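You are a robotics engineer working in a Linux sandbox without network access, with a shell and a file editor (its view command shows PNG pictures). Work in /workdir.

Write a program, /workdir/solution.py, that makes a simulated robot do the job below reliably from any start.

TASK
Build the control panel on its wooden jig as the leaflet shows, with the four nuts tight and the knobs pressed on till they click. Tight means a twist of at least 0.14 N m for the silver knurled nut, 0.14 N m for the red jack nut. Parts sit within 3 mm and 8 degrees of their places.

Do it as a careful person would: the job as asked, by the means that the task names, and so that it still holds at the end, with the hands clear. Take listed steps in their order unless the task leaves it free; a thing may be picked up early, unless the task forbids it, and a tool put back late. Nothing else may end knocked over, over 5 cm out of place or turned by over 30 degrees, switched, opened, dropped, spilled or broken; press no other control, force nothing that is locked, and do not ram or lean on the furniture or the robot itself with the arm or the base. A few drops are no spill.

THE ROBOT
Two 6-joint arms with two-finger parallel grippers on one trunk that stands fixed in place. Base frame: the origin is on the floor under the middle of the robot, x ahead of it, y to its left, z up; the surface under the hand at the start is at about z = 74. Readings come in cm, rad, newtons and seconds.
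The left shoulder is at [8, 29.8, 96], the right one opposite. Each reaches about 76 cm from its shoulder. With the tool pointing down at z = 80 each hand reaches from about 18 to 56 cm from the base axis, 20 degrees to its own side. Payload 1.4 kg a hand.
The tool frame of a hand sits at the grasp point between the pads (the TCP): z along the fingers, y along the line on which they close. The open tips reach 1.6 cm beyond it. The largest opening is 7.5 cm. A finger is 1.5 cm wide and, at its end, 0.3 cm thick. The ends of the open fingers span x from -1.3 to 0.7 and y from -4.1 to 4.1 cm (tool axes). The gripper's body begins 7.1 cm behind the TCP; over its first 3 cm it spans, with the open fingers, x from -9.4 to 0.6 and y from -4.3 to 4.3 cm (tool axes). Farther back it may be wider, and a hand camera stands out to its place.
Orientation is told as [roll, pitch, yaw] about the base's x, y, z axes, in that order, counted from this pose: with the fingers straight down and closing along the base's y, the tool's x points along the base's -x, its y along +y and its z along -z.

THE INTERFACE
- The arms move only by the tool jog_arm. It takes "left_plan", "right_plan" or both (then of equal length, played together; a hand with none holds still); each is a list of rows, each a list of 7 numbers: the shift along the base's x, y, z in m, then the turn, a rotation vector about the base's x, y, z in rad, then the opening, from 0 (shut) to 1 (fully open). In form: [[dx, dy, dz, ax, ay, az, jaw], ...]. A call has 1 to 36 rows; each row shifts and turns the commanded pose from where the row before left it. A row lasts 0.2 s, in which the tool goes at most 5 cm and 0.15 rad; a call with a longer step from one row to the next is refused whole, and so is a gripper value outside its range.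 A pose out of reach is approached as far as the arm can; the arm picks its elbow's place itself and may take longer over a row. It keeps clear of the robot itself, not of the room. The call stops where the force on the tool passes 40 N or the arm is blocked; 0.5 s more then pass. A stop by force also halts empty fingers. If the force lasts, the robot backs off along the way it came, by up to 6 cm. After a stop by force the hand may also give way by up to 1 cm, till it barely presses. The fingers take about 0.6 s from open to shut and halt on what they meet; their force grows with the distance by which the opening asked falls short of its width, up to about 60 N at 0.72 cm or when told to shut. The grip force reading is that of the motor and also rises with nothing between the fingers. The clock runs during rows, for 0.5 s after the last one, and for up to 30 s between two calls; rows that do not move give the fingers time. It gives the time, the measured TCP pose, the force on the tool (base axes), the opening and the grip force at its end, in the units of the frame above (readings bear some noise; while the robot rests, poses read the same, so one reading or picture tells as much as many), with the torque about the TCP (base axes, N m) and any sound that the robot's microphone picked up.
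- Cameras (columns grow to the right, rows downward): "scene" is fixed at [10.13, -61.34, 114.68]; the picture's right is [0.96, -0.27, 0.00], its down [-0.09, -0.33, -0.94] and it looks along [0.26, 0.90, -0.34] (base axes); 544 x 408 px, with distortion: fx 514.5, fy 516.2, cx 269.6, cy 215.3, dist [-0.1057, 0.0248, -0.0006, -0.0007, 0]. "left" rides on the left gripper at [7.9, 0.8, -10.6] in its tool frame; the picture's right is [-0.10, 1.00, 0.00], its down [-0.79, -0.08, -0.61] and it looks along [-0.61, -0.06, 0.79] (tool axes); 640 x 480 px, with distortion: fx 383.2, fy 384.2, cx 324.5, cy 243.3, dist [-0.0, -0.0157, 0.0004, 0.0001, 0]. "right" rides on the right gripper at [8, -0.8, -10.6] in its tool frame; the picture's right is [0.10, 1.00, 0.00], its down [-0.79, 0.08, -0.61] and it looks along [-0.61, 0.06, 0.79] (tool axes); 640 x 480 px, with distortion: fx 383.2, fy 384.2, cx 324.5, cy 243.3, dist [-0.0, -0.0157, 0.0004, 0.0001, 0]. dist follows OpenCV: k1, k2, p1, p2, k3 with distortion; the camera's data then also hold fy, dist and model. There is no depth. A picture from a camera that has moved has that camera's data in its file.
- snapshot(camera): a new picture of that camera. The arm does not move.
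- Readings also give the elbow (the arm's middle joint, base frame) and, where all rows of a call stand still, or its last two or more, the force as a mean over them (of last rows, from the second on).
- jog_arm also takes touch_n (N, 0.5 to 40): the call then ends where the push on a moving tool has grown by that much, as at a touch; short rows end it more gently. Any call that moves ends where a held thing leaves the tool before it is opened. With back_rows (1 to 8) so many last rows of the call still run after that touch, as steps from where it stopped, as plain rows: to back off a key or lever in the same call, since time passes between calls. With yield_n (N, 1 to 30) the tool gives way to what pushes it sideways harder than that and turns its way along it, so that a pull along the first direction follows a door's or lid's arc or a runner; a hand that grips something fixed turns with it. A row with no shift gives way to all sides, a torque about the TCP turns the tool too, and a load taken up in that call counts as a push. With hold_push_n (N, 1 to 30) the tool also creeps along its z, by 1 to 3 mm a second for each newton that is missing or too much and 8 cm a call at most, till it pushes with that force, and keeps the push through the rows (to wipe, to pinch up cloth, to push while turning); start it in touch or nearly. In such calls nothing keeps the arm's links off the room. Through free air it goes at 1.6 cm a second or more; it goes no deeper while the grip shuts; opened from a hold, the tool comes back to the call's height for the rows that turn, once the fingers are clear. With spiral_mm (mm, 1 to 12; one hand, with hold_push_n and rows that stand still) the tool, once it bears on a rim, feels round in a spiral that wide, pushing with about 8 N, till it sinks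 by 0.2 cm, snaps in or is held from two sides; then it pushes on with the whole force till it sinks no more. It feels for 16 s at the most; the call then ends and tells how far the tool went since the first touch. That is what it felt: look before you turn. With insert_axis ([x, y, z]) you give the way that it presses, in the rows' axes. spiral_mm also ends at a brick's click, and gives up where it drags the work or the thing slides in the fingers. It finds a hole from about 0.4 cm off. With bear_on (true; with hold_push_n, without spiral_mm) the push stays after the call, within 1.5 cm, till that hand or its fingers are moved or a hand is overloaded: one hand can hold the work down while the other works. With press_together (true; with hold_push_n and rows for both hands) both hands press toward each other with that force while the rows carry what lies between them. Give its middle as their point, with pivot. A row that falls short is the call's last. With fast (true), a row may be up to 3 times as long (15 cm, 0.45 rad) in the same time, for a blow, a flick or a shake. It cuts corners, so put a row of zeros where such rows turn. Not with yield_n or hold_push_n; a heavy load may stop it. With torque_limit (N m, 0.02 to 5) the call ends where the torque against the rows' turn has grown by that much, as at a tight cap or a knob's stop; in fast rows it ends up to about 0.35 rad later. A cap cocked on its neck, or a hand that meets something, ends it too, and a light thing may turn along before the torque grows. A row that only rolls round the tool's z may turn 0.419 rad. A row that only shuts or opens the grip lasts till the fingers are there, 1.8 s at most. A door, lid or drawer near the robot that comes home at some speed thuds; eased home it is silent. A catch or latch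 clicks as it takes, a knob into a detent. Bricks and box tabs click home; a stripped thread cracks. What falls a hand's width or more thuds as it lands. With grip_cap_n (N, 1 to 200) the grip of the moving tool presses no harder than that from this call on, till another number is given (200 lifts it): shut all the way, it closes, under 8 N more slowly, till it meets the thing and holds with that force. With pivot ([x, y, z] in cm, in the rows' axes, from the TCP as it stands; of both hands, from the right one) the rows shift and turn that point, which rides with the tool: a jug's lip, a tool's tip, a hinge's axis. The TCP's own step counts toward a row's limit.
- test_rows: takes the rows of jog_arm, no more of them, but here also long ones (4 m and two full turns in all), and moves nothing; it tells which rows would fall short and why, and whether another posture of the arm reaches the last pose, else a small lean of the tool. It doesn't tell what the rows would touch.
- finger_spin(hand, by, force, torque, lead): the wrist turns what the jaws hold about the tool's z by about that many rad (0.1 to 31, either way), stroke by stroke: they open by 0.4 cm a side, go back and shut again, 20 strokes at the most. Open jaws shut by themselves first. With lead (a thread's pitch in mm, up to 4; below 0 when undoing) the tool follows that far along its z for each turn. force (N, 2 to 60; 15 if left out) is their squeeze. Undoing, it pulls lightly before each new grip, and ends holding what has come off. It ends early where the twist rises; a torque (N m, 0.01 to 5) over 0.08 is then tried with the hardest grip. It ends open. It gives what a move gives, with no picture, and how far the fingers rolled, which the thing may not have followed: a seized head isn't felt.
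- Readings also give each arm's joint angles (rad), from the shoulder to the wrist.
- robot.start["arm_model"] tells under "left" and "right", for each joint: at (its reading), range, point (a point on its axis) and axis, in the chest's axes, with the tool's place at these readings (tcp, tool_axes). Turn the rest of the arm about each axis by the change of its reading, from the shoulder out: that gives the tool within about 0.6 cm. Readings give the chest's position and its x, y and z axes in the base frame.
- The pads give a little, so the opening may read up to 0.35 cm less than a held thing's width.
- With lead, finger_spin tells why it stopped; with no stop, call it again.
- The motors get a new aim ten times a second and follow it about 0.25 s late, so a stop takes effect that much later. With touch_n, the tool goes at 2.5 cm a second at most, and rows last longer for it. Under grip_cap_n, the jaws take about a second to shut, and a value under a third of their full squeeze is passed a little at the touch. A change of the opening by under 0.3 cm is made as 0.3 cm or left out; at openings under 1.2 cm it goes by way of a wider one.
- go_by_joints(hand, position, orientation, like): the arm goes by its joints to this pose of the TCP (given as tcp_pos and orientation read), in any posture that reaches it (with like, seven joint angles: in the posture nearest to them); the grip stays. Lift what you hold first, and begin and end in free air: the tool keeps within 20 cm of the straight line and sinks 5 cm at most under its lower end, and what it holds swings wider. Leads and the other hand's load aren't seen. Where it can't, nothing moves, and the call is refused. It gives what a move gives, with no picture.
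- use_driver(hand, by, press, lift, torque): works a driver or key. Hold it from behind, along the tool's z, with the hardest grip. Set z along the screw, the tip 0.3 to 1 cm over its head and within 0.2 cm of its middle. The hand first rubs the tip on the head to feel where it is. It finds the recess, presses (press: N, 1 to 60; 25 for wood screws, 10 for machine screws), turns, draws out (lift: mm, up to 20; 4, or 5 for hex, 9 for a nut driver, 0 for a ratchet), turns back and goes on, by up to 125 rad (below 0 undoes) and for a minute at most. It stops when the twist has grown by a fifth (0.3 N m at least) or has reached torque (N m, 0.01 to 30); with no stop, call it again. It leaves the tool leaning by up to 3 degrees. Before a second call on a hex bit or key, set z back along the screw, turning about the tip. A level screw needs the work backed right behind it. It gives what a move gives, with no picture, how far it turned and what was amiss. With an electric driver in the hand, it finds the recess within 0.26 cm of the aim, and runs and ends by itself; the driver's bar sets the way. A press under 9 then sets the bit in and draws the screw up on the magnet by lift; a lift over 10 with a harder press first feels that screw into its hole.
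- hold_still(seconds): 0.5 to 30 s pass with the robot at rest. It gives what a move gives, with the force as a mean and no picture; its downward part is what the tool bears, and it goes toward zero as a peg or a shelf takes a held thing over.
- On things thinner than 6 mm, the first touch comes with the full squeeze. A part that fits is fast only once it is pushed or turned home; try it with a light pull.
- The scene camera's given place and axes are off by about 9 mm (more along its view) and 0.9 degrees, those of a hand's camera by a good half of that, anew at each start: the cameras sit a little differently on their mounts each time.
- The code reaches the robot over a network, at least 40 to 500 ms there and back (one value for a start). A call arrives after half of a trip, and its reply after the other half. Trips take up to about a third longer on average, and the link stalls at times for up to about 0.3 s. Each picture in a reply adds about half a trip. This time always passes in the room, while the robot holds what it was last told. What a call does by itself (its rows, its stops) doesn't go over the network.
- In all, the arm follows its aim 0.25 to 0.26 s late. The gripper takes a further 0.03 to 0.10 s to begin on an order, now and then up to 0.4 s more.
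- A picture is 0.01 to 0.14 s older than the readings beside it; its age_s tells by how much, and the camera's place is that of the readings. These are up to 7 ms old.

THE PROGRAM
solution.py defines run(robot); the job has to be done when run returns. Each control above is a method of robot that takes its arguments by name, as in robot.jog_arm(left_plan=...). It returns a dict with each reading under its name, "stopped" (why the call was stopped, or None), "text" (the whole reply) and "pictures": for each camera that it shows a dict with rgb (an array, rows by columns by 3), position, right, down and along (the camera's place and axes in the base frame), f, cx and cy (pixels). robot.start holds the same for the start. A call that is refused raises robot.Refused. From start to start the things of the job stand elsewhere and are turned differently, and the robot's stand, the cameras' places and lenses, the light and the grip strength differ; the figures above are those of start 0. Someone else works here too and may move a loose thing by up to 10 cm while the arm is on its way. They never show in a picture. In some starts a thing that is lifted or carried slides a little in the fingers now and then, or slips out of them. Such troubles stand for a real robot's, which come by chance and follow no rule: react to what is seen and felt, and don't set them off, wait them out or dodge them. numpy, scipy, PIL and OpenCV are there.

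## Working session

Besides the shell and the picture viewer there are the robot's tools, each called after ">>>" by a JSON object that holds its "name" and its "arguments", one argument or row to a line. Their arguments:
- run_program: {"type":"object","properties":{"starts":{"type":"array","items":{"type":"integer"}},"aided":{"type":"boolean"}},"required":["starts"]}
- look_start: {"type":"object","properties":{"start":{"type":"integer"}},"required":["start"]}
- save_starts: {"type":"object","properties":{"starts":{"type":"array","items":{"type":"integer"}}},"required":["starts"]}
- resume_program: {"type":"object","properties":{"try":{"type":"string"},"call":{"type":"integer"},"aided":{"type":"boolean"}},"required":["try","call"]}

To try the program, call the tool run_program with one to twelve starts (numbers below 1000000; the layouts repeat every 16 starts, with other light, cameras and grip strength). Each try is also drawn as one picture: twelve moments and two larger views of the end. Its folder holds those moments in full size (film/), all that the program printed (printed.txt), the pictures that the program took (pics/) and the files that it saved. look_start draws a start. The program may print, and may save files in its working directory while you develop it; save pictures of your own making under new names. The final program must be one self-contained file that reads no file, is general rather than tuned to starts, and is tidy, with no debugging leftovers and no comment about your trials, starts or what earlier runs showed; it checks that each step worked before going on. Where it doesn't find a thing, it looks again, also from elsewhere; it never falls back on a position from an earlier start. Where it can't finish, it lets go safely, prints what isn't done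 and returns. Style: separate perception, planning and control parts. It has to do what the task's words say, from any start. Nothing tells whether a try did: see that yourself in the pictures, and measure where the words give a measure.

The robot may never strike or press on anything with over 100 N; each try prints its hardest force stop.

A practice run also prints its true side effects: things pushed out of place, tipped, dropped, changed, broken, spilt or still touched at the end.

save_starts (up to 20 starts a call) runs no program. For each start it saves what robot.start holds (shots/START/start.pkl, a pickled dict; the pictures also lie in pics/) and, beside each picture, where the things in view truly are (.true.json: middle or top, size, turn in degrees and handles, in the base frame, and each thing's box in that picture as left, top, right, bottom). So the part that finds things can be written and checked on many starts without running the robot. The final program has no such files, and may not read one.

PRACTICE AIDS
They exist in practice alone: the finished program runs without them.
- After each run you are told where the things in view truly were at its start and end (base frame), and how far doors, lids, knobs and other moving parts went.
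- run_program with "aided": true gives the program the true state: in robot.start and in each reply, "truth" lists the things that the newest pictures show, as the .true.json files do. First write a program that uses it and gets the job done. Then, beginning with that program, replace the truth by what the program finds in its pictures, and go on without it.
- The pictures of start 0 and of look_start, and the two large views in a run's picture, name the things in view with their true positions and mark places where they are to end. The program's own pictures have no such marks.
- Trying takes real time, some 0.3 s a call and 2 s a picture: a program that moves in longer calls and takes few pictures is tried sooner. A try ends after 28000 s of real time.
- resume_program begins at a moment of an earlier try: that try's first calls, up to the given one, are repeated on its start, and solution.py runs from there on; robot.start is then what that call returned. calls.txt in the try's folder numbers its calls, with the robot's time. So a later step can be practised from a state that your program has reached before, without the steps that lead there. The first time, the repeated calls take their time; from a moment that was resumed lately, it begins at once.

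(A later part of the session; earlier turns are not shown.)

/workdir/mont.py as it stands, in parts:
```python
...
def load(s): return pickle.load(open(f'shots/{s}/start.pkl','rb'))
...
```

View /workdir/v/a.png

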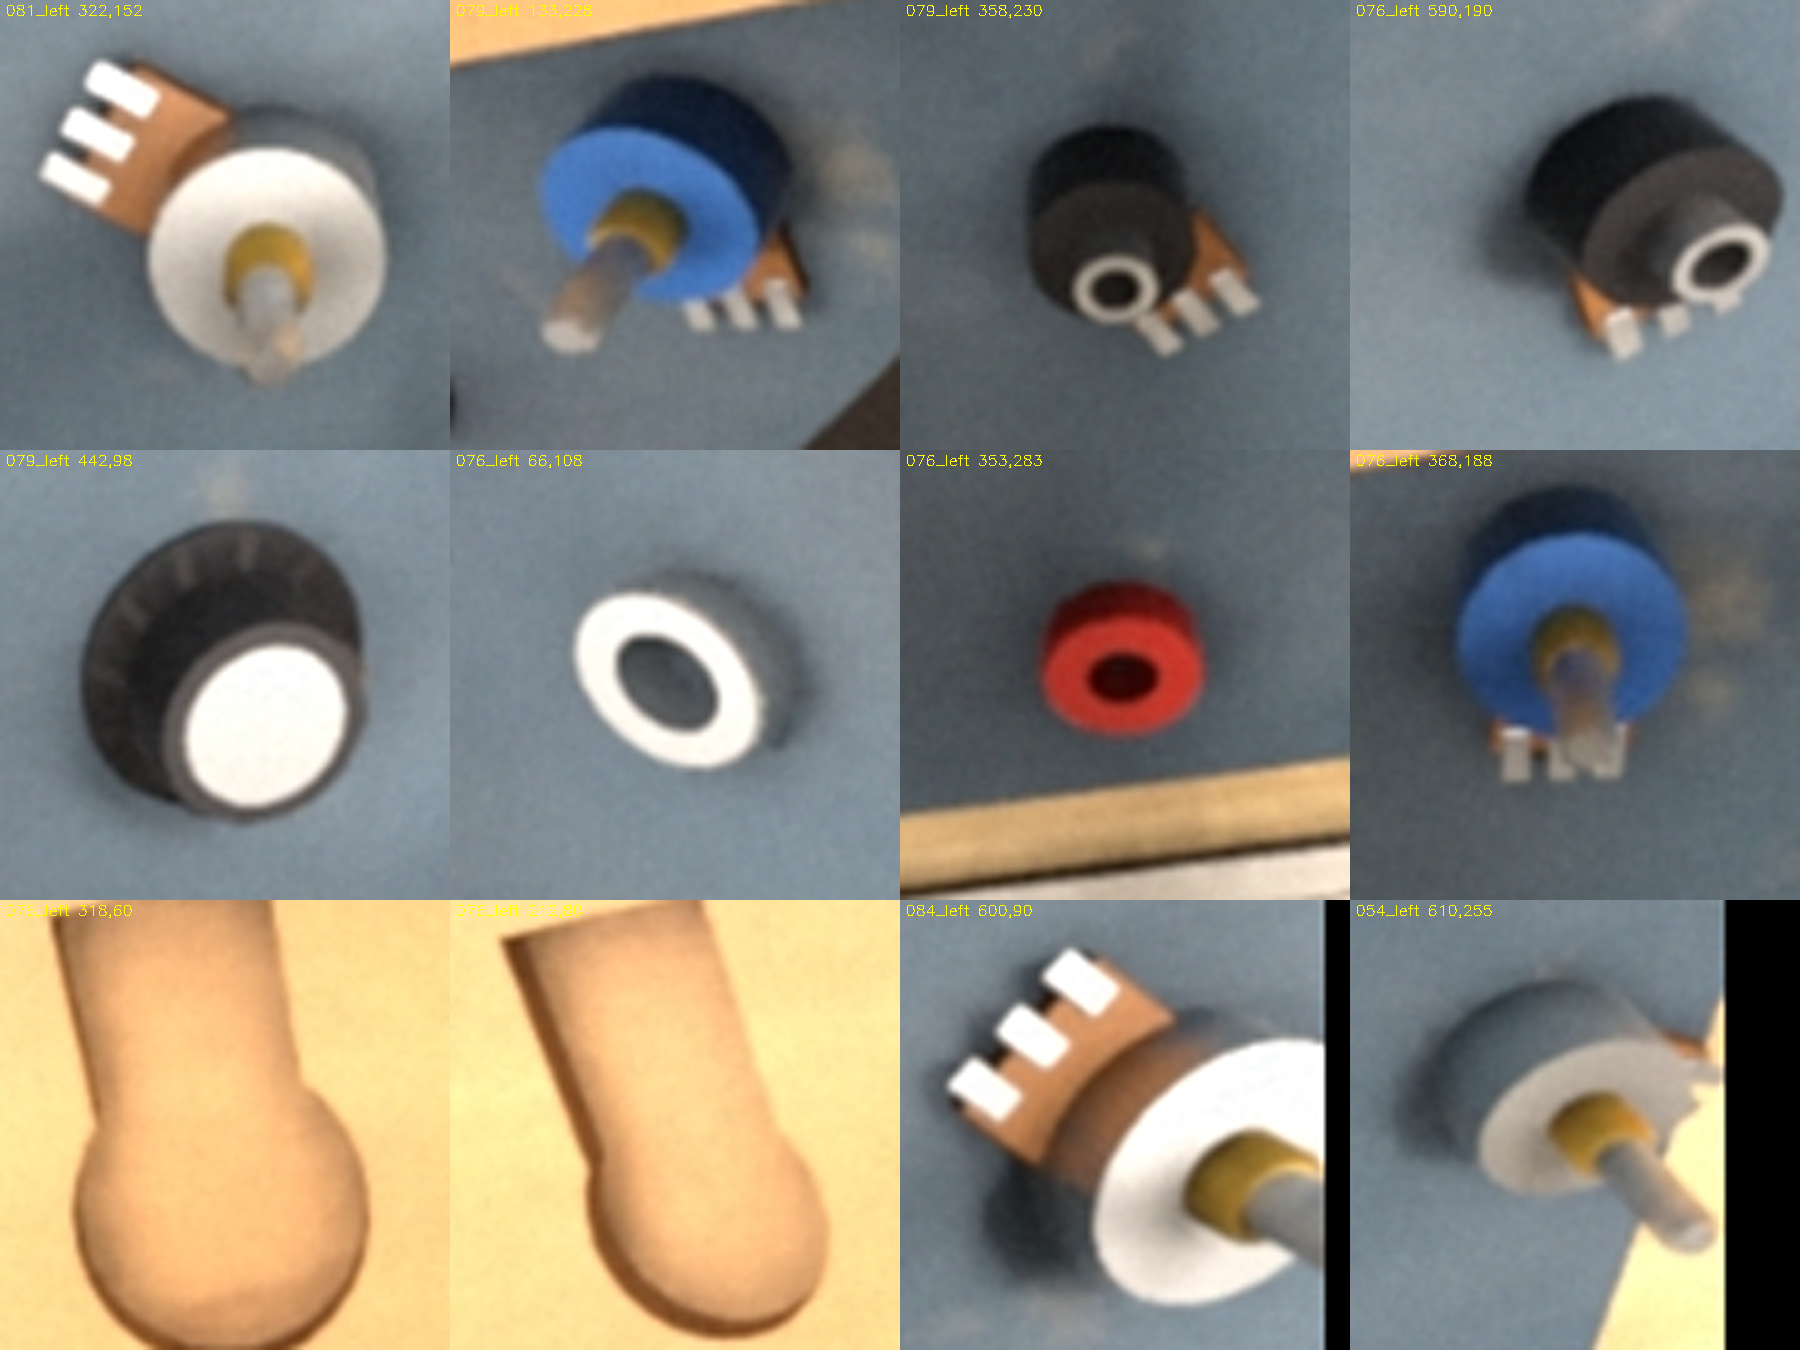

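```bash
cd /workdir; cat > kin0.py <<'E'
import numpy as np, pickle
from scipy.spatial.transform import Rotation as Rot
L=pickle.load(open('runs/003_start1/log.pkl','rb'))
st=L[0][1]
DOWN=np.diag([-1.,1,-1])
J=[0,1,3,4,5,6]
def fk(m,q):
    R=np.eye(3);t=np.zeros(3)
    for j,i in enumerate(J):
        a=np.array(m['axis'][i]);a/=np.linalg.norm(a);p=np.array(m['point'][i])
        r=Rot.from_rotvec(a*(q[j]-m['at'][i])).as_matrix()
        t=R@(p-r@p)+t;R=R@r
    return R@np.array(m['tool_axes']).T,R@np.array(m['tcp'])+t+[0,0,96]
m=st['arm_model']['left']
for tag,r in L[::4]:
    if 'left_tcp_pos' not in r: continue
    R,p=fk(m,np.array(r['left_joint angles'])[J])
    Rr=Rot.from_euler('xyz',r['left_orientation']).as_matrix()@DOWN
    print(np.round(p-r['left_tcp_pos'],2),np.round(Rot.from_matrix(R@Rr.T).as_rotvec(),3),r['left_joint angles'])
for s in range(0,16,3):
    d=pickle.load(open(f'shots/{s}/start.pkl','rb'))
    for h in ['left','right']:
        m=d['arm_model'][h]
        R,p=fk(m,np.array([0,0,np.pi/2,0,np.pi/2,0])); 
        pic=d['pictures'][h]
        Rr=Rot.from_euler('xyz',d[h+'_orientation']).as_matrix()@DOWN
        Rc=np.array([pic['right'],pic['down'],pic['along']]).T
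        print(s,h,np.round(p,2),np.round(Rot.from_matrix(R).as_rotvec(),3),np.round(Rr.T@(pic['position']-d[h+'_tcp_pos']),2),np.round(Rot.from_matrix(Rr.T@Rc).as_rotvec(),3),pic['f'],pic['fy'],pic['cx'],pic['cy'],pic['dist'])
E
python3 kin0.py
```

```text
[ 0.04 -0.02  0.02] [-0.003 -0.001  0.   ] [0.48, 0.176, 0.0, 1.504, 1.457, 1.567, 0.48]
[ 0.02  0.02 -0.05] [0. 0. 0.] [0.557, 0.632, 0.0, 1.257, 1.251, 1.566, 0.557]
[ 0.05 -0.02  0.06] [-0.001 -0.002  0.002] [0.555, 0.642, 0.0, 1.241, 1.251, 1.566, 0.557]
[ 0.01 -0.01  0.01] [-0.001 -0.     0.   ] [0.559, 0.628, 0.0, 1.267, 1.246, 1.566, 0.557]
[ 0.02 -0.02  0.02] [-0.001 -0.     0.   ] [0.562, 0.613, 0.0, 1.292, 1.237, 1.566, 0.56]
[-0.    0.03 -0.03] [-0.  0.  0.] [0.553, 0.604, 0.0, 1.306, 1.232, 1.567, 0.555]
[-0.01  0.01 -0.02] [-0.     0.001  0.001] [0.56, 0.607, 0.0, 1.295, 1.234, 1.566, 0.559]
[-0.02 -0.01 -0.  ] [ 0.     0.001 -0.002] [0.569, 0.625, 0.0, 1.271, 1.241, 1.566, 0.565]
[0.04 0.02 0.01] [-0.001 -0.001  0.   ] [0.567, 0.623, 0.0, 1.264, 1.251, 1.566, 0.565]
[ 0.   -0.03  0.05] [-0.001 -0.    -0.002] [0.571, 0.621, 0.0, 1.267, 1.25, 1.566, 0.567]
[-0.01 -0.06  0.03] [-0.001  0.     0.   ] [0.571, 0.621, 0.0, 1.286, 1.234, 1.566, 0.569]
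[-0.   -0.05  0.03] [-0. -0.  0.] [0.571, 0.698, 0.0, 1.487, 0.953, 1.566, 0.571]
[ 0.03 -0.03 -0.03] [ 0.    -0.001  0.   ] [0.569, 0.702, 0.0, 1.485, 0.953, 1.566, 0.571]
[ 0.06 -0.   -0.02] [ 0.    -0.001  0.   ] [0.569, 0.702, 0.0, 1.485, 0.953, 1.566, 0.571]
[ 0.   -0.04  0.05] [-0.001 -0.003 -0.001] [0.627, 0.696, 0.0, 1.491, 0.949, 1.571, 1.424]
[-0.05  0.04 -0.05] [ 0.003  0.002 -0.001] [0.665, 0.819, 0.0, 1.283, 1.044, 1.569, 0.661]
0 left [ 56.53  29.99 124.01] [ 0.     1.571 -0.   ] [  8.     0.75 -10.65] [-0.495 -0.548  1.601] 383.2 384.2 324.5 243.3 [-0.     -0.0157  0.0004  0.0001  0.    ]
0 right [ 56.53 -30.   124.01] [-0.     1.571  0.   ] [  7.97  -0.77 -10.76] [-0.534 -0.485  1.416] 383.2 384.2 324.5 243.3 [-0.     -0.0157  0.0004  0.0001  0.    ]
3 left [ 56.54  30.   124.01] [-0.     1.571 -0.   ] [  7.91   0.72 -10.64] [-0.496 -0.547  1.602] 383.2 384.2 324.5 243.3 [-0.     -0.0157  0.0004  0.0001  0.    ]
3 right [ 56.52 -30.   124.  ] [0.    1.571 0.   ] [  7.95  -0.78 -10.76] [-0.533 -0.482  1.417] 383.2 384.2 324.5 243.3 [-0.     -0.0157  0.0004  0.0001  0.    ]
6 left [ 56.54  30.   124.  ] [0.    1.571 0.   ] [  7.86   0.81 -10.65] [-0.496 -0.548  1.602] 383.2 384.2 324.5 243.3 [-0.     -0.0157  0.0004  0.0001  0.    ]
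6 right [ 56.53 -30.   124.  ] [ 0.     1.571 -0.   ] [  7.93  -0.75 -10.78] [-0.533 -0.486  1.416] 383.2 384.2 324.5 243.3 [-0.     -0.0157  0.0004  0.0001  0.    ]
9 left [ 56.52  30.   124.  ] [-0.     1.571 -0.   ] [  8.04   0.75 -10.62] [-0.496 -0.547  1.603] 383.2 384.2 324.5 243.3 [-0.     -0.0157  0.0004  0.0001  0.    ]
9 right [ 56.54 -30.   123.99] [0.    1.571 0.   ] [  7.99  -0.83 -10.74] [-0.535 -0.482  1.417] 383.2 384.2 324.5 243.3 [-0.     -0.0157  0.0004  0.0001  0.    ]
12 left [ 56.54  30.01 124.  ] [0.    1.571 0.   ] [  8.     0.74 -10.63] [-0.497 -0.548  1.602] 383.2 384.2 324.5 243.3 [-0.     -0.0157  0.0004  0.0001  0.    ]
12 right [ 56.54 -30.   124.  ] [-0.     1.571  0.   ] [  7.94  -0.79 -10.73] [-0.535 -0.485  1.416] 383.2 384.2 324.5 243.3 [-0.     -0.0157  0.0004  0.0001  0.    ]
15 left [ 56.52  30.   124.01] [ 0.     1.571 -0.   ] [  7.94   0.86 -10.63] [-0.498 -0.548  1.601] 383.2 384.2 324.5 243.3 [-0.     -0.0157  0.0004  0.0001  0.    ]
15 right [ 56.53 -30.   124.01] [ 0.     1.571 -0.   ] [  7.97  -0.77 -10.76] [-0.534 -0.483  1.416] 383.2 384.2 324.5 243.3 [-0.     -0.0157  0.0004  0.0001  0.    ]
```

```bash
cd /workdir; cat > kin1.py <<'E'
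import numpy as np, pickle
from scipy.spatial.transform import Rotation as Rot
st=pickle.load(open('shots/1/start.pkl','rb'))
DOWN=np.diag([-1.,1,-1])
J=[0,1,3,4,5,6]
def rod(v): return Rot.from_rotvec(v).as_matrix()
class K:
    def __init__(s,m):
        s.a=np.array(m['axis'])[J]; s.a/=np.linalg.norm(s.a,axis=1)[:,None]; s.p=np.array(m['point'])[J]+[0,0,96]; s.at=np.array(m['at'])[J]
        s.R=np.array(m['tool_axes']).T; s.t=np.array(m['tcp'])+[0,0,96]; s.lim=np.array(m['range'])[J]
    def fk(s,q):
        R=np.eye(3);t=np.zeros(3);A=[];P=[]
        for a,p,d in zip(s.a,s.p,q-s.at):
            A.append(R@a);P.append(R@p+t)
            r=rod(a*d); t=R@(p-r@p)+t;R=R@r
        return R@s.R,R@s.t+t,np.array(A),np.array(P)
    def ik(s,R,p,q):
        for i in range(40):
            Rr,pp,A,P=s.fk(q)
            e=np.r_[p-pp,20*Rot.from_matrix(R@Rr.T).as_rotvec()]
            if np.abs(e).max()<0.01: return q,True
            Jm=np.vstack([np.cross(A,pp-P).T,20*A.T])
            d=np.linalg.solve(Jm.T@Jm+0.05*np.eye(6),Jm.T@e); d*=min(1,0.4/np.abs(d).max())
            q=np.clip(q+d,s.lim[:,0],s.lim[:,1])
        return q,False
if __name__=='__main__':
  k=K(st['arm_model']['left'])
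  print(k.fk(np.array([0,0,np.pi/2,np.pi/2,np.pi/2,0])))
  for tilt in [0,10,20,30,40]:
    for z in [75.5,78,80,84,88]:
        row=[]
        for yaw in [0,30,60,90,110]:
            q=np.array([0,.5,1.3,1.3,1.57,0]);best=None
            for r in np.arange(30,75,0.5):
                R=rod([0,-np.radians(tilt),0])@rod([0,0,np.radians(yaw)])@DOWN
                q2,ok=k.ik(R,np.array([6+r,30,z]),q)
                if ok: best=(r,np.round(q2[1:4],2)); q=q2
                elif best: break
            row.append(best)
        print(tilt,z,[b[0] if b else None for b in row],row[0][1])
E
python3 kin1.py
```

```text
(array([[-1.00000062e+00, -2.70614130e-05,  6.89949526e-05],
       [-2.27637093e-05,  1.00000937e+00, -3.67908370e-05],
       [-6.68435069e-05, -3.72926855e-05, -1.00000974e+00]]), array([ 28.10317511,  29.99739419, 104.37427504]), array([[ 0.00000000e+00,  0.00000000e+00, -1.00000000e+00],
       [-8.61603287e-05,  9.99999996e-01,  0.00000000e+00],
       [-8.61603287e-05,  9.99999996e-01, -7.12207886e-20],
       [-8.61603287e-05,  9.99999996e-01, -7.52178426e-18],
       [ 9.99999992e-01,  8.61603283e-05,  9.74417281e-05],
       [-6.89942803e-05,  3.67904785e-05,  9.99999997e-01]]), array([[  6.        ,  30.        ,  91.91      ],
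       [  7.99943402,  29.99202398,  96.        ],
       [  7.99855937,  29.99501001, 122.40140319],
       [ 32.49902722,  30.00067211, 128.40037336],
       [ 36.44557847,  30.00209918, 120.99928349],
       [ 32.49536684,  30.00386137, 117.47032826]]))
0 75.5 [np.float64(49.0), np.float64(49.5), np.float64(51.0), np.float64(53.0), np.float64(54.5)] [1.44 0.37 1.33]
0 78 [np.float64(48.5), np.float64(49.0), np.float64(50.5), np.float64(53.0), np.float64(54.5)] [1.33 0.48 1.32]
0 80 [np.float64(48.5), np.float64(49.0), np.float64(50.5), np.float64(52.5), np.float64(54.0)] [1.35 0.36 1.42]
0 84 [np.float64(47.5), np.float64(48.0), np.float64(49.5), np.float64(52.0), np.float64(53.5)] [1.23 0.46 1.46]
0 88 [np.float64(46.0), np.float64(46.5), np.float64(48.0), np.float64(50.5), np.float64(52.0)] [1.1  0.56 1.49]
10 75.5 [np.float64(53.0), np.float64(53.5), np.float64(55.0), np.float64(57.5), np.float64(59.0)] [1.39 0.46 1.12]
10 78 [np.float64(53.0), np.float64(53.5), np.float64(55.0), np.float64(57.0), np.float64(58.5)] [1.4  0.34 1.23]
10 80 [np.float64(52.5), np.float64(53.0), np.float64(54.5), np.float64(57.0), np.float64(58.5)] [1.3  0.45 1.21]
10 84 [np.float64(51.5), np.float64(52.5), np.float64(54.0), np.float64(56.0), np.float64(57.5)] [1.2  0.5  1.27]
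10 88 [np.float64(50.5), np.float64(51.0), np.float64(52.5), np.float64(55.0), np.float64(56.5)] [1.14 0.45 1.38]
20 75.5 [np.float64(57.5), np.float64(58.0), np.float64(59.5), np.float64(61.5), np.float64(63.0)] [1.44 0.36 0.99]
20 78 [np.float64(57.0), np.float64(57.5), np.float64(59.0), np.float64(61.0), np.float64(62.5)] [1.34 0.47 0.98]
20 80 [np.float64(57.0), np.float64(57.5), np.float64(59.0), np.float64(61.0), np.float64(62.5)] [1.36 0.35 1.08]
20 84 [np.float64(56.0), np.float64(56.5), np.float64(58.0), np.float64(60.5), np.float64(62.0)] [1.23 0.45 1.11]
20 88 [np.float64(55.0), np.float64(55.5), np.float64(57.0), np.float64(59.5), np.float64(61.0)] [1.18 0.39 1.23]
30 75.5 [np.float64(61.5), np.float64(62.0), np.float64(63.5), np.float64(65.0), np.float64(66.5)] [1.42 0.45 0.75]
30 78 [np.float64(61.5), np.float64(62.0), np.float64(63.0), np.float64(65.0), np.float64(66.5)] [1.42 0.36 0.84]
30 80 [np.float64(61.0), np.float64(61.5), np.float64(63.0), np.float64(65.0), np.float64(66.5)] [1.32 0.47 0.82]
30 84 [np.float64(60.5), np.float64(61.0), np.float64(62.5), np.float64(64.5), np.float64(66.0)] [1.28 0.39 0.95]
30 88 [np.float64(59.5), np.float64(60.0), np.float64(61.5), np.float64(63.5), np.float64(65.0)] [1.22 0.36 1.04]
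40 75.5 [np.float64(65.5), np.float64(66.0), np.float64(67.0), np.float64(68.5), np.float64(69.5)] [1.47 0.42 0.56]
40 78 [np.float64(65.5), np.float64(66.0), np.float64(67.0), np.float64(68.5), np.float64(70.0)] [1.45 0.36 0.63]
40 80 [np.float64(65.0), np.float64(65.5), np.float64(67.0), np.float64(68.5), np.float64(70.0)] [1.34 0.5  0.6 ]
40 84 [np.float64(64.5), np.float64(65.0), np.float64(66.5), np.float64(68.5), np.float64(69.5)] [1.27 0.48 0.69]
40 88 [np.float64(63.5), np.float64(64.5), np.float64(65.5), np.float64(67.5), np.float64(69.0)] [1.18 0.51 0.76]
```

```bash
cd /workdir; cat > bev0.py <<'E'
import numpy as np, pickle, cv2, json
def proj(pic,P):
    R=np.array([pic['right'],pic['down'],pic['along']]).T
    c=(P-pic['position'])@R; z=np.maximum(c[...,2],1e-3); x=c[...,0]/z;y=c[...,1]/z
    k1,k2,p1,p2,k3=pic['dist'];r2=np.minimum(x*x+y*y,2);d=1+k1*r2+k2*r2*r2
    return np.stack([pic['f']*(x*d+2*p1*x*y+p2*(r2+2*x*x))+pic['cx'],pic['fy']*(y*d+p1*(r2+2*y*y)+2*p2*x*y)+pic['cy']],-1)
ims=[]
for s in range(16):
    d=pickle.load(open(f'shots/{s}/start.pkl','rb'))
    X,Y=np.meshgrid(np.arange(75,10,-.15),np.arange(40,-40,-.17),indexing='ij')
    P=np.stack([X,Y,X*0+75.5],-1)
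    uv=proj(d['pictures']['scene'],P).astype(np.float32)
    im=cv2.remap(d['pictures']['scene']['rgb'],uv[...,0],uv[...,1],cv2.INTER_LINEAR)
    for x in range(20,71,10): cv2.line(im,(0,int((75-x)/.15)),(12,int((75-x)/.15)),(255,255,0)); cv2.putText(im,str(x),(14,int((75-x)/.15)+4),0,.4,(255,255,0))
    for y in range(-30,31,10): cv2.putText(im,str(y),(int((40-y)/.17)-8,425),0,.4,(255,255,0))
    for sy in (30,-30):
        cv2.ellipse(im,(int((40-sy)/.17),int((75-6)/.15)),(int(48.5/.17),int(48.5/.15)),0,0,360,(0,255,0),1)
    cv2.putText(im,str(s),(5,25),0,0.8,(255,0,255),2)
    ims.append(im)
cv2.imwrite('v/a.png',np.vstack([np.hstack(ims[i:i+4]) for i in range(0,16,4)])[...,::-1])
E
python3 bev0.py
```

```text
(no output)
```

View /workdir/v/a.png

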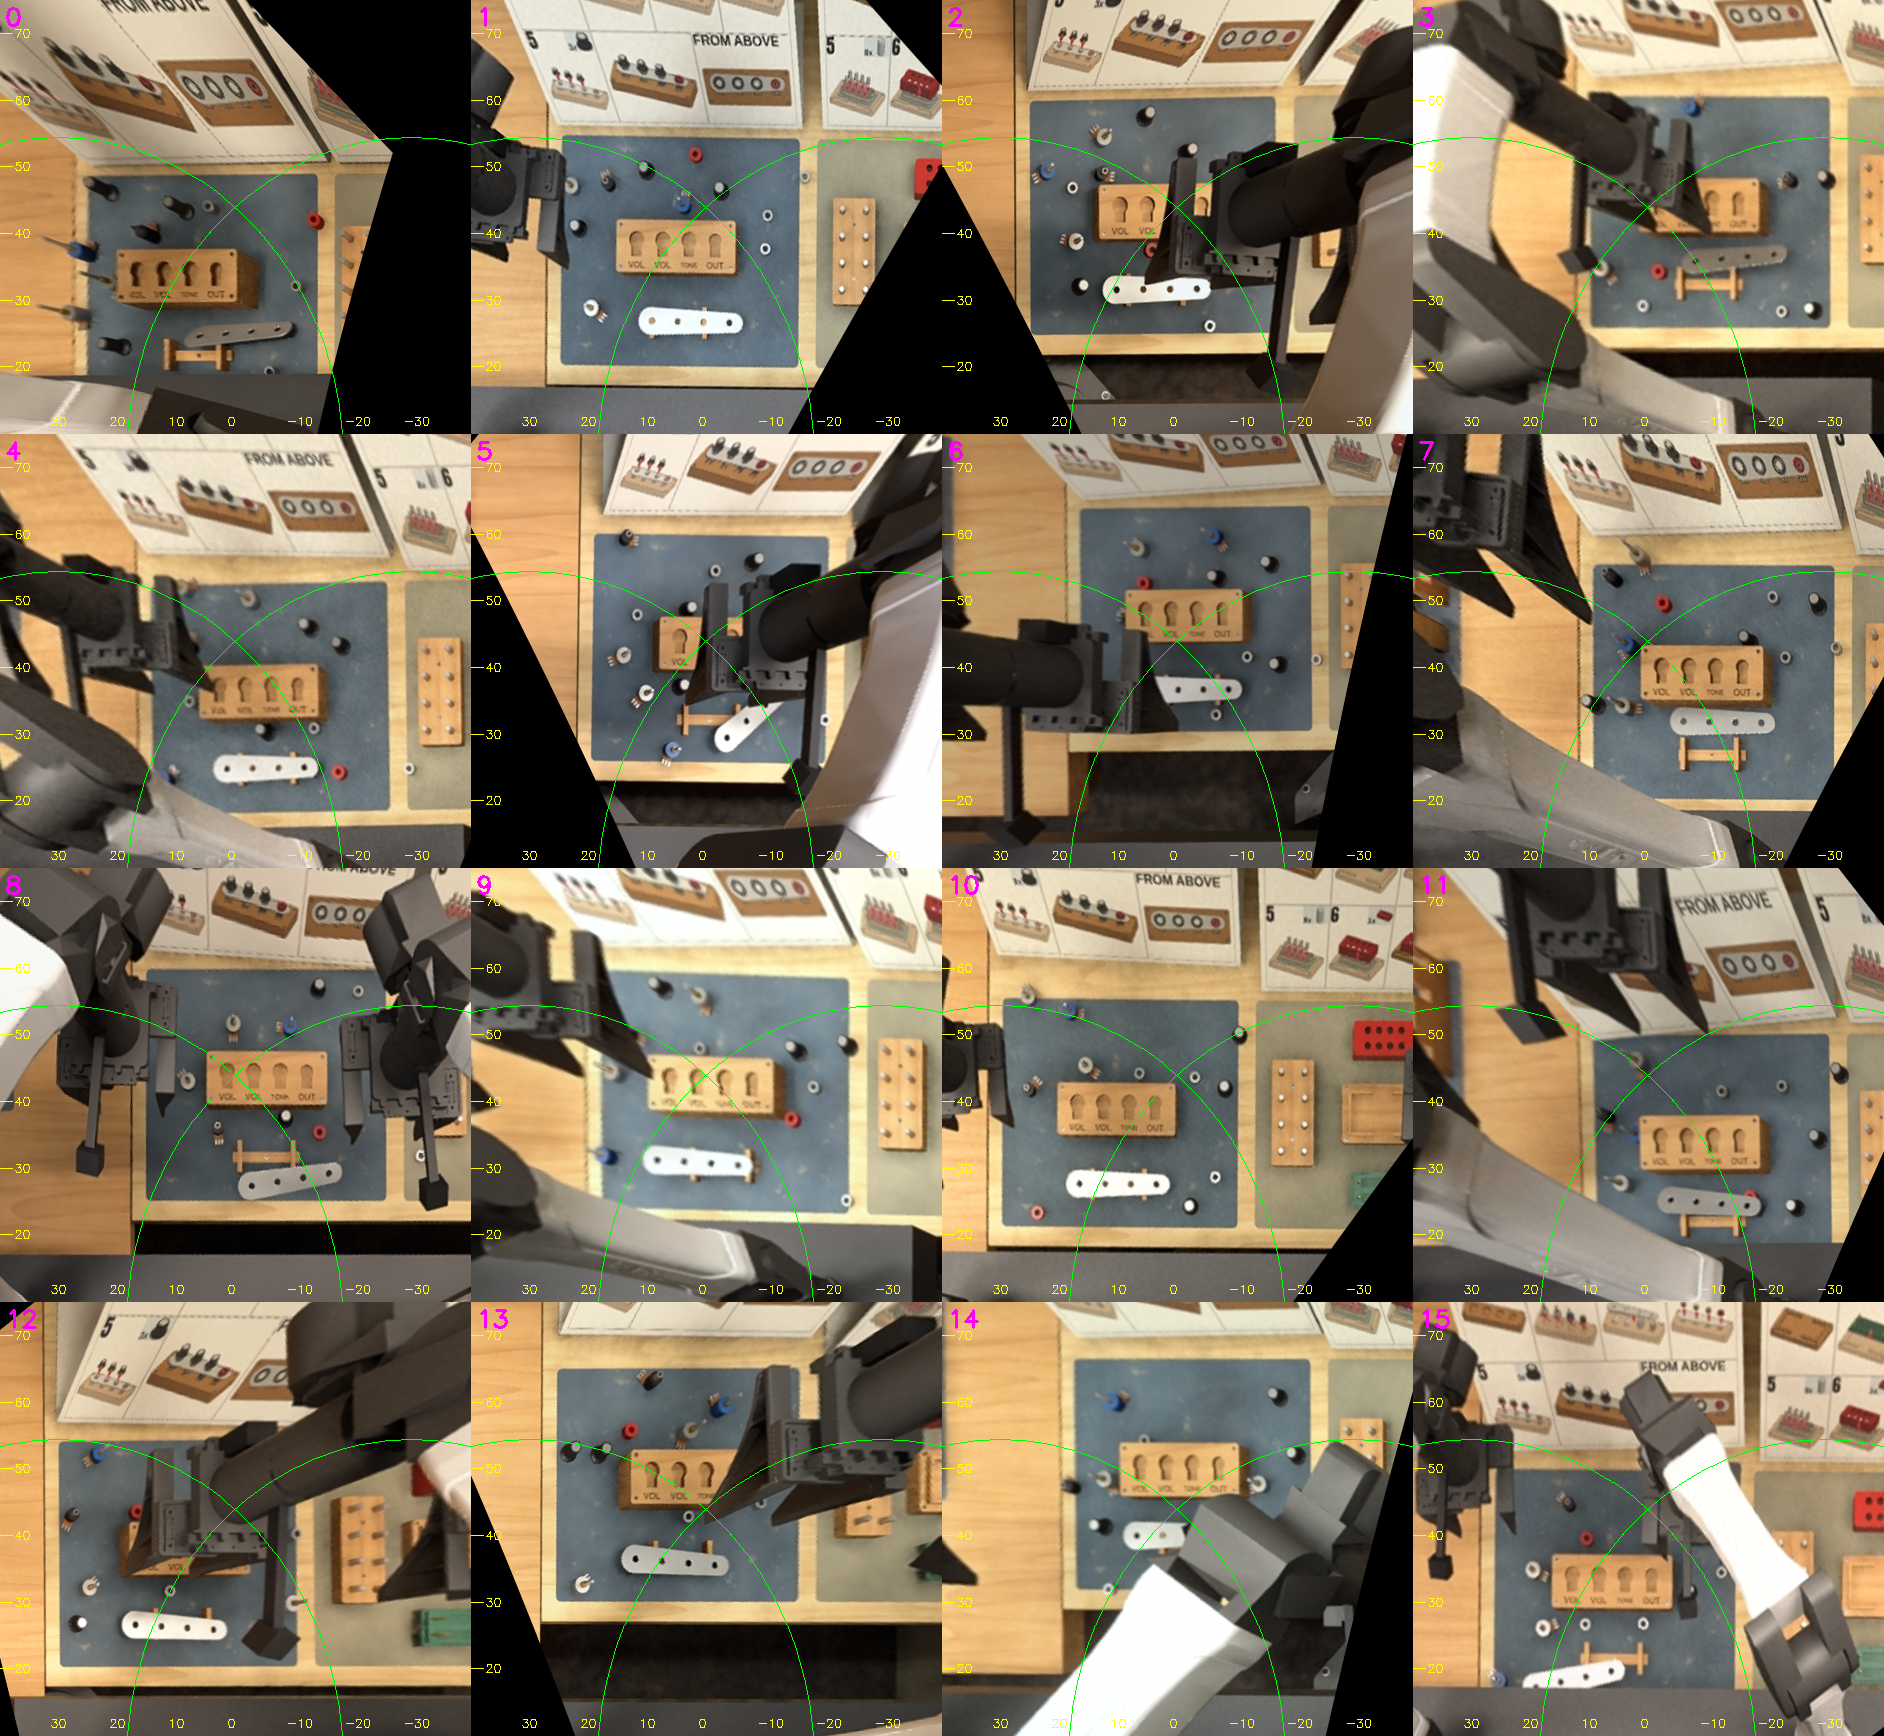

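```bash
mkdir -p /workdir/dev; cd /workdir/dev; cat > base0.py <<'E'
import numpy as np, pickle, time
from scipy.spatial.transform import Rotation as Rot
DOWN=np.diag([-1.,1,-1]); J=[0,1,3,4,5,6]
JIG={0:(33,8),1:(38,3),2:(43,5),3:(43,-10),4:(38,-5),5:(44,-1),6:(48,0),7:(39,-10),8:(43,-5),9:(38,-4),10:(38,10),11:(33,-10),12:(38,10),13:(48,5),14:(49,2),15:(33,6)}
def rod(v): return Rot.from_rotvec(v).as_matrix()
def log(R): return Rot.from_matrix(R).as_rotvec()
def tool(yaw,tilt=0,side=0): return rod([0,0,np.radians(yaw)])@rod([0,-np.radians(tilt),0])@rod([np.radians(side),0,0])@DOWN
class K:
    def __init__(s,m):
        s.a=np.array(m['axis'])[J]; s.a/=np.linalg.norm(s.a,axis=1)[:,None]; s.p=np.array(m['point'])[J]+[0,0,96]; s.at=np.array(m['at'])[J]
        s.R=Rot.from_matrix(np.array(m['tool_axes']).T).as_matrix(); s.t=np.array(m['tcp'])+[0,0,96]; s.lim=np.array(m['range'])[J]
    def fk(s,q):
        R=np.eye(3);t=np.zeros(3);A=[];P=[]
        for a,p,d in zip(s.a,s.p,q-s.at):
            A.append(R@a);P.append(R@p+t)
            r=rod(a*d); t=R@(p-r@p)+t;R=R@r
        return R@s.R,R@s.t+t,np.array(A),np.array(P)
    def ik(s,R,p,q=None):
        q=np.array([0.3,.5,1.3,1.2,1.57,0]) if q is None else q
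        for i in range(60):
            Rr,pp,A,P=s.fk(q)
            e=np.r_[p-pp,20*log(R@Rr.T)]
            if np.abs(e).max()<0.01: return q
            Jm=np.vstack([np.cross(A,pp-P).T,20*A.T])
            d=np.linalg.solve(Jm.T@Jm+0.05*np.eye(6),Jm.T@e); d*=min(1,0.4/np.abs(d).max())
            q=np.clip(q+d,s.lim[:,0]+.04,s.lim[:,1]-.04)
            q[2]=max(q[2],0.4)
        return None
LOG=[]
class Arm:
    def __init__(s,robot,side):
        s.robot=robot;s.side=side;s.k=K(robot.start['arm_model'][side]);s.r=robot.start;s.jaw=1
    def get(s,k): return s.r[s.side+'_'+k]
    @property
    def q(s): return np.array(s.get('joint angles'))[J]
    @property
    def p(s): return np.array(s.get('tcp_pos'))
    @property
    def R(s): return Rot.from_euler('xyz',s.get('orientation')).as_matrix()@DOWN
    def rows(s,rows,**k):
        for i in range(0,len(rows),36):
            s.r=s.robot.jog_arm(**{s.side+'_plan':[list(map(float,r)) for r in rows[i:i+36]]},**k)
            if s.r['stopped']: print('STOP',s.r['stopped']);break
        return s.r
    def goto(s,R,p):
        q1=s.k.ik(R,np.array(p,float))
        if q1 is None: return False
        q0=s.q;n=1
        while True:
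            P=[s.k.fk(q0+(q1-q0)*i/n)[:2] for i in range(n+1)]
            rows=np.array([np.r_[(b[1]-a[1])/100,log(b[0]@a[0].T),s.jaw] for a,b in zip(P,P[1:])])
            if np.linalg.norm(rows[:,:3],axis=1).max()<.03 and np.linalg.norm(rows[:,3:6],axis=1).max()<.12: break
            n+=1
        s.rows(rows); s.line(R,p)
        return True
    def line(s,R,p,step=.02,**k):
        d=(np.array(p)-s.p)/100;a=log(R@s.R.T)
        n=int(max(1,np.ceil(np.linalg.norm(d)/step),np.ceil(np.linalg.norm(a)/.1)))
        return s.rows([np.r_[d/n,a/n,s.jaw]]*n,**k)
    def grip(s,jaw,**k):
        s.jaw=jaw; return s.rows([[0,0,0,0,0,0,jaw]]*2,**k)
    def snap(s,tag,cam=None):
        cam=cam or s.side
        x=s.robot.snapshot(camera=cam)
        d={k:v for k,v in s.r.items() if k not in('pictures','arm_model')}
        d.update(tag=tag,side=cam,pic=x['pictures'][cam],truth=x.get('truth'))
        LOG.append(d); return d
def save(robot): pickle.dump(dict(start=robot.start,log=LOG),open('log.pkl','wb'))
E
cd /workdir; cat > solution.py <<'E'
import sys,os,re; sys.path.insert(0,'/workdir/dev')
from base0 import *
def run(robot):
    s=int(re.search(r'start(\d+)',os.getcwd()).group(1)); rng=np.random.default_rng(s)
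    jx,jy=JIG[s%16]
    L,R=Arm(robot,'left'),Arm(robot,'right')
    park=lambda a:a.goto(tool(0,0),[27,(42 if a.side=='left' else -42),96])
    for a in (L,R): a.r=robot.hold_still(seconds=0.5); park(a)
    for a,sg in ((L,1),(R,-1)):
        a.r=robot.hold_still(seconds=0.5)
        for p,t in (((30,8*sg,96),10),((40,8*sg,96),20),((36,20*sg,94),10),((28,20*sg,94),0)):
            if a.goto(tool(0,t),p): a.snap('survey')
        n=0
        while n<22:
            yaw=-sg*rng.uniform(-40,110); tilt=rng.uniform(-8,25); side=rng.uniform(-8,8); z=rng.uniform(82,89)
            Rt=tool(yaw,tilt,side)
            cam=Rt@[7.9,0,-10.6]; d=Rt@[-.37,0,.93]
            tgt=np.array([jx+rng.uniform(-2,2),jy+rng.uniform(-5,5),76])
            c=tgt-d*(z+cam[2]-76)/-d[2]; p=c-cam
            if p[0]>jx+8 or c[0]<20: continue
            if a.k.ik(Rt,p) is None: continue
            if n<5: a.grip([1,.6,.35,.2,0][n])
            if n==5: a.grip(1)
            a.goto(Rt,p); a.snap('cal'); n+=1
        a.goto(tool(0,10),[32,15*sg,94]); park(a)
    if s==1:
        L.r=R.r=robot.hold_still(seconds=.5)
        L.goto(tool(0,0),[36,8,90])
        for p,y,t in (([36,-9,90],90,30),([36,-14,92],90,35),([33,-11,88],75,30),([39,-11,90],100,30),([30,-14,90],60,35)):
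            R.r=L.r
            if R.goto(tool(y,t),p):
                L.r=R.r
                for j in (1,0):
                    L.grip(j); L.snap('side','right')
        R.r=L.r;park(R)
    save(robot)
E
```

```text
(no output)
```

>>> {"name": "run_program", "arguments": {
  "starts": [1,14,7],
  "aided": true
}}

```text
start 1: the program ran to its end; ended at 279 s after 219 calls; force stops 0; side effects: none; picture: runs/004_start1/film.png
truly, at the start (base frame, cm): large volume potentiometer middle [28.6, 19.2, 75.8], turned -40.0 degrees; large volume potentiometer middle [47.6, 23.7, 75.8], turned 153.0 degrees; blue tone potentiometer middle [45.4, 4.2, 75.8], turned 82.0 degrees; black jack socket middle [48.5, 17.4, 75.0], turned 115.0 degrees; tapered control panel middle [27.1, 2.8, 75.1], turned -91.0 degrees; silver knurled nut middle [38.4, -9.8, 74.4], turned -130.0 degrees; silver knurled nut middle [43.5, -10.1, 74.4], turned 166.0 degrees; silver knurled nut middle [49.4, -16.4, 74.4], turned 10.0 degrees; red jack nut middle [52.6, 2.4, 74.4], turned 45.0 degrees; black skirted knob middle [47.2, -2.0, 74.9], turned 159.0 degrees; black skirted knob middle [41.2, 22.4, 74.9], turned -114.0 degrees; black skirted knob middle [50.1, 10.8, 74.9], turned 34.0 degrees; green pickup base middle [26.3, -40.5, 76.2], turned -90.0 degrees; grey bar magnet middle [27.5, -56.5, 74.4], turned -90.0 degrees; grey bar magnet middle [32.5, -56.5, 74.4], turned -90.0 degrees; steel pole piece middle [32.0, -27.0, 75.8], turned -90.0 degrees
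truly, at the end (base frame, cm): large volume potentiometer middle [28.6, 19.2, 75.8], turned -40.0 degrees; large volume potentiometer middle [47.6, 23.7, 75.8], turned 153.0 degrees; blue tone potentiometer middle [45.4, 4.2, 75.8], turned 82.0 degrees; tapered control panel middle [27.1, 2.8, 75.1], turned -91.0 degrees; silver knurled nut middle [38.4, -9.8, 74.4], turned -130.0 degrees; silver knurled nut middle [43.5, -10.1, 74.4], turned 166.0 degrees; silver knurled nut middle [49.4, -16.4, 74.4], turned 10.0 degrees; red jack nut middle [52.6, 2.4, 74.4], turned 45.0 degrees; black skirted knob middle [47.2, -2.0, 74.9], turned 159.0 degrees; black skirted knob middle [41.2, 22.4, 74.9], turned -114.0 degrees; black skirted knob middle [50.1, 10.8, 74.9], turned 34.0 degrees; green pickup base middle [26.3, -40.5, 76.2], turned -90.0 degrees; steel pole piece middle [32.0, -27.0, 75.8], turned -90.0 degrees; grey bar magnet middle [27.5, -56.5, 74.4], turned -90.0 degrees; grey bar magnet middle [32.5, -56.5, 74.4], turned -90.0 degrees; steel pole piece middle [36.0, -27.0, 75.8], turned -90.0 degrees

start 14: the program ran to its end; ended at 211 s after 184 calls; force stops 0; side effects: none; picture: runs/004_start14/film.png
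truly, at the start (base frame, cm): large volume potentiometer middle [46.2, -12.0, 75.8], turned -165.0 degrees; large volume potentiometer middle [46.5, 13.7, 75.8], turned -71.0 degrees; blue tone potentiometer middle [59.0, 12.2, 75.8], turned 49.0 degrees; black jack socket middle [46.3, 20.8, 75.0], turned 140.0 degrees; tapered control panel middle [38.7, 1.9, 75.1], turned -89.0 degrees; silver knurled nut middle [52.9, 7.5, 74.4], turned 141.0 degrees; silver knurled nut middle [30.6, 14.0, 74.4], turned -124.0 degrees; silver knurled nut middle [45.5, -22.4, 74.4], turned 152.0 degrees; red jack nut middle [38.9, -20.9, 74.4], turned 152.0 degrees; black skirted knob middle [59.6, -15.3, 74.9], turned 85.0 degrees; black skirted knob middle [50.9, -18.3, 74.9], turned -12.0 degrees; black skirted knob middle [40.1, 15.2, 74.9], turned -40.0 degrees; green pickup base middle [36.3, -45.5, 76.2], turned -90.0 degrees; grey bar magnet middle [37.5, -61.5, 74.4], turned -90.0 degrees; steel pole piece middle [42.0, -32.0, 75.8], turned -90.0 degrees; grey bar magnet middle [42.5, -61.5, 74.4], turned -90.0 degrees
truly, at the end (base frame, cm): large volume potentiometer middle [46.2, -12.0, 75.8], turned -165.0 degrees; large volume potentiometer middle [46.5, 13.7, 75.8], turned -71.0 degrees; blue tone potentiometer middle [59.0, 12.2, 75.8], turned 49.0 degrees; black jack socket middle [46.3, 20.8, 75.0], turned 140.0 degrees; tapered control panel middle [38.7, 1.9, 75.1], turned -89.0 degrees; silver knurled nut middle [52.9, 7.5, 74.4], turned 141.0 degrees; silver knurled nut middle [45.5, -22.4, 74.4], turned 152.0 degrees; red jack nut middle [38.9, -20.9, 74.4], turned 152.0 degrees; black skirted knob middle [59.6, -15.3, 74.9], turned 85.0 degrees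; black skirted knob middle [50.9, -18.3, 74.9], turned -12.0 degrees; black skirted knob middle [40.1, 15.2, 74.9], turned -40.0 degrees; green pickup base middle [36.3, -45.5, 76.2], turned -90.0 degrees; steel pole piece middle [42.0, -32.0, 75.8], turned -90.0 degrees; steel pole piece middle [42.0, -28.0, 75.8], turned -90.0 degrees; steel pole piece middle [46.0, -32.0, 75.8], turned -90.0 degrees; grey bar magnet middle [37.5, -61.5, 74.4], turned -90.0 degrees

start 7: the program ran to its end; ended at 217 s after 184 calls; force stops 0; side effects: none; picture: runs/004_start7/film.png
truly, at the start (base frame, cm): large volume potentiometer middle [55.5, 1.6, 75.8], turned -78.0 degrees; large volume potentiometer middle [33.8, 3.6, 75.8], turned -1.0 degrees; blue tone potentiometer middle [42.6, 4.0, 75.8], turned -148.0 degrees; black jack socket middle [53.2, 6.9, 75.0], turned 156.0 degrees; tapered control panel middle [32.0, -11.7, 74.1], turned -91.0 degrees; silver knurled nut middle [41.4, -22.6, 74.4], turned 117.0 degrees; silver knurled nut middle [50.3, -20.5, 74.4], turned -100.0 degrees; silver knurled nut middle [42.9, -31.1, 74.4], turned 58.0 degrees; red jack nut middle [49.3, -2.0, 74.4], turned 128.0 degrees; black skirted knob middle [34.3, 9.7, 74.9], turned -175.0 degrees; black skirted knob middle [49.3, -28.0, 74.9], turned -122.0 degrees; black skirted knob middle [43.8, -16.3, 74.9], turned 175.0 degrees; short spreader middle [41.0, 35.8, 76.4], turned 0.0 degrees; steel pole piece middle [32.0, -38.0, 75.8], turned -90.0 degrees; steel pole piece middle [36.0, -38.0, 75.8], turned -90.0 degrees; steel pole piece middle [40.0, -38.0, 75.8], turned -90.0 degrees
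truly, at the end (base frame, cm): large volume potentiometer middle [55.5, 1.6, 75.8], turned -78.0 degrees; large volume potentiometer middle [33.8, 3.6, 75.8], turned -1.0 degrees; blue tone potentiometer middle [42.6, 4.0, 75.8], turned -148.0 degrees; black jack socket middle [53.2, 6.9, 75.0], turned 156.0 degrees; tapered control panel middle [32.0, -11.7, 74.1], turned -91.0 degrees; silver knurled nut middle [41.4, -22.6, 74.4], turned 117.0 degrees; silver knurled nut middle [50.3, -20.5, 74.4], turned -100.0 degrees; silver knurled nut middle [42.9, -31.1, 74.4], turned 58.0 degrees; red jack nut middle [49.3, -2.0, 74.4], turned 128.0 degrees; black skirted knob middle [34.3, 9.7, 74.9], turned -175.0 degrees; black skirted knob middle [49.3, -28.0, 74.9], turned -122.0 degrees; black skirted knob middle [43.8, -16.3, 74.9], turned 175.0 degrees; steel pole piece middle [32.0, -42.0, 75.8], turned -90.0 degrees; steel pole piece middle [32.0, -38.0, 75.8], turned -90.0 degrees; steel pole piece middle [36.0, -42.0, 75.8], turned -90.0 degrees; steel pole piece middle [36.0, -38.0, 75.8], turned -90.0 degrees
```

```bash
ls /workdir/runs
```

```text
002_start1
003_start1
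004_start1
004_start14
004_start7
```

```bash
cd /workdir; cat > dev/show.py <<'E'
import pickle,sys,cv2,numpy as np
def sheet(ims,cols,out='/workdir/v/a.png',labels=None,scale=1):
    ims=[np.ascontiguousarray(i).copy() for i in ims]
    if scale!=1: ims=[cv2.resize(i,None,fx=scale,fy=scale,interpolation=cv2.INTER_AREA if scale<1 else cv2.INTER_CUBIC) for i in ims]
    h=max(i.shape[0] for i in ims);w=max(i.shape[1] for i in ims)
    ims=[cv2.copyMakeBorder(i if i.ndim==3 else np.dstack([i]*3),0,h-i.shape[0],0,w-i.shape[1],0) for i in ims]
    for n,i in enumerate(ims): cv2.putText(i,str(labels[n] if labels else n),(4,16),0,0.5,(255,255,0),1,cv2.LINE_AA)
    while len(ims)%cols: ims.append(ims[0]*0)
    cv2.imwrite(out,np.vstack([np.hstack(ims[i:i+cols]) for i in range(0,len(ims),cols)])[...,::-1])
E
cd dev; python3 -c "
from show import *
L=pickle.load(open('../runs/004_start1/log.pkl','rb'))['log']
S=[d for d in L if d['tag']=='side']
g=lambda i:(255*(i/255.)**.55).astype(np.uint8)
sheet([g(d['pic']['rgb']) for d in S][:6],3)
L=pickle.load(open('../runs/004_start14/log.pkl','rb'))['log']
sheet([d['pic']['rgb'] for d in L[:8]+L[26:34]],4,'../v/b.png',scale=.7)
"
```

```text
(no output)
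```

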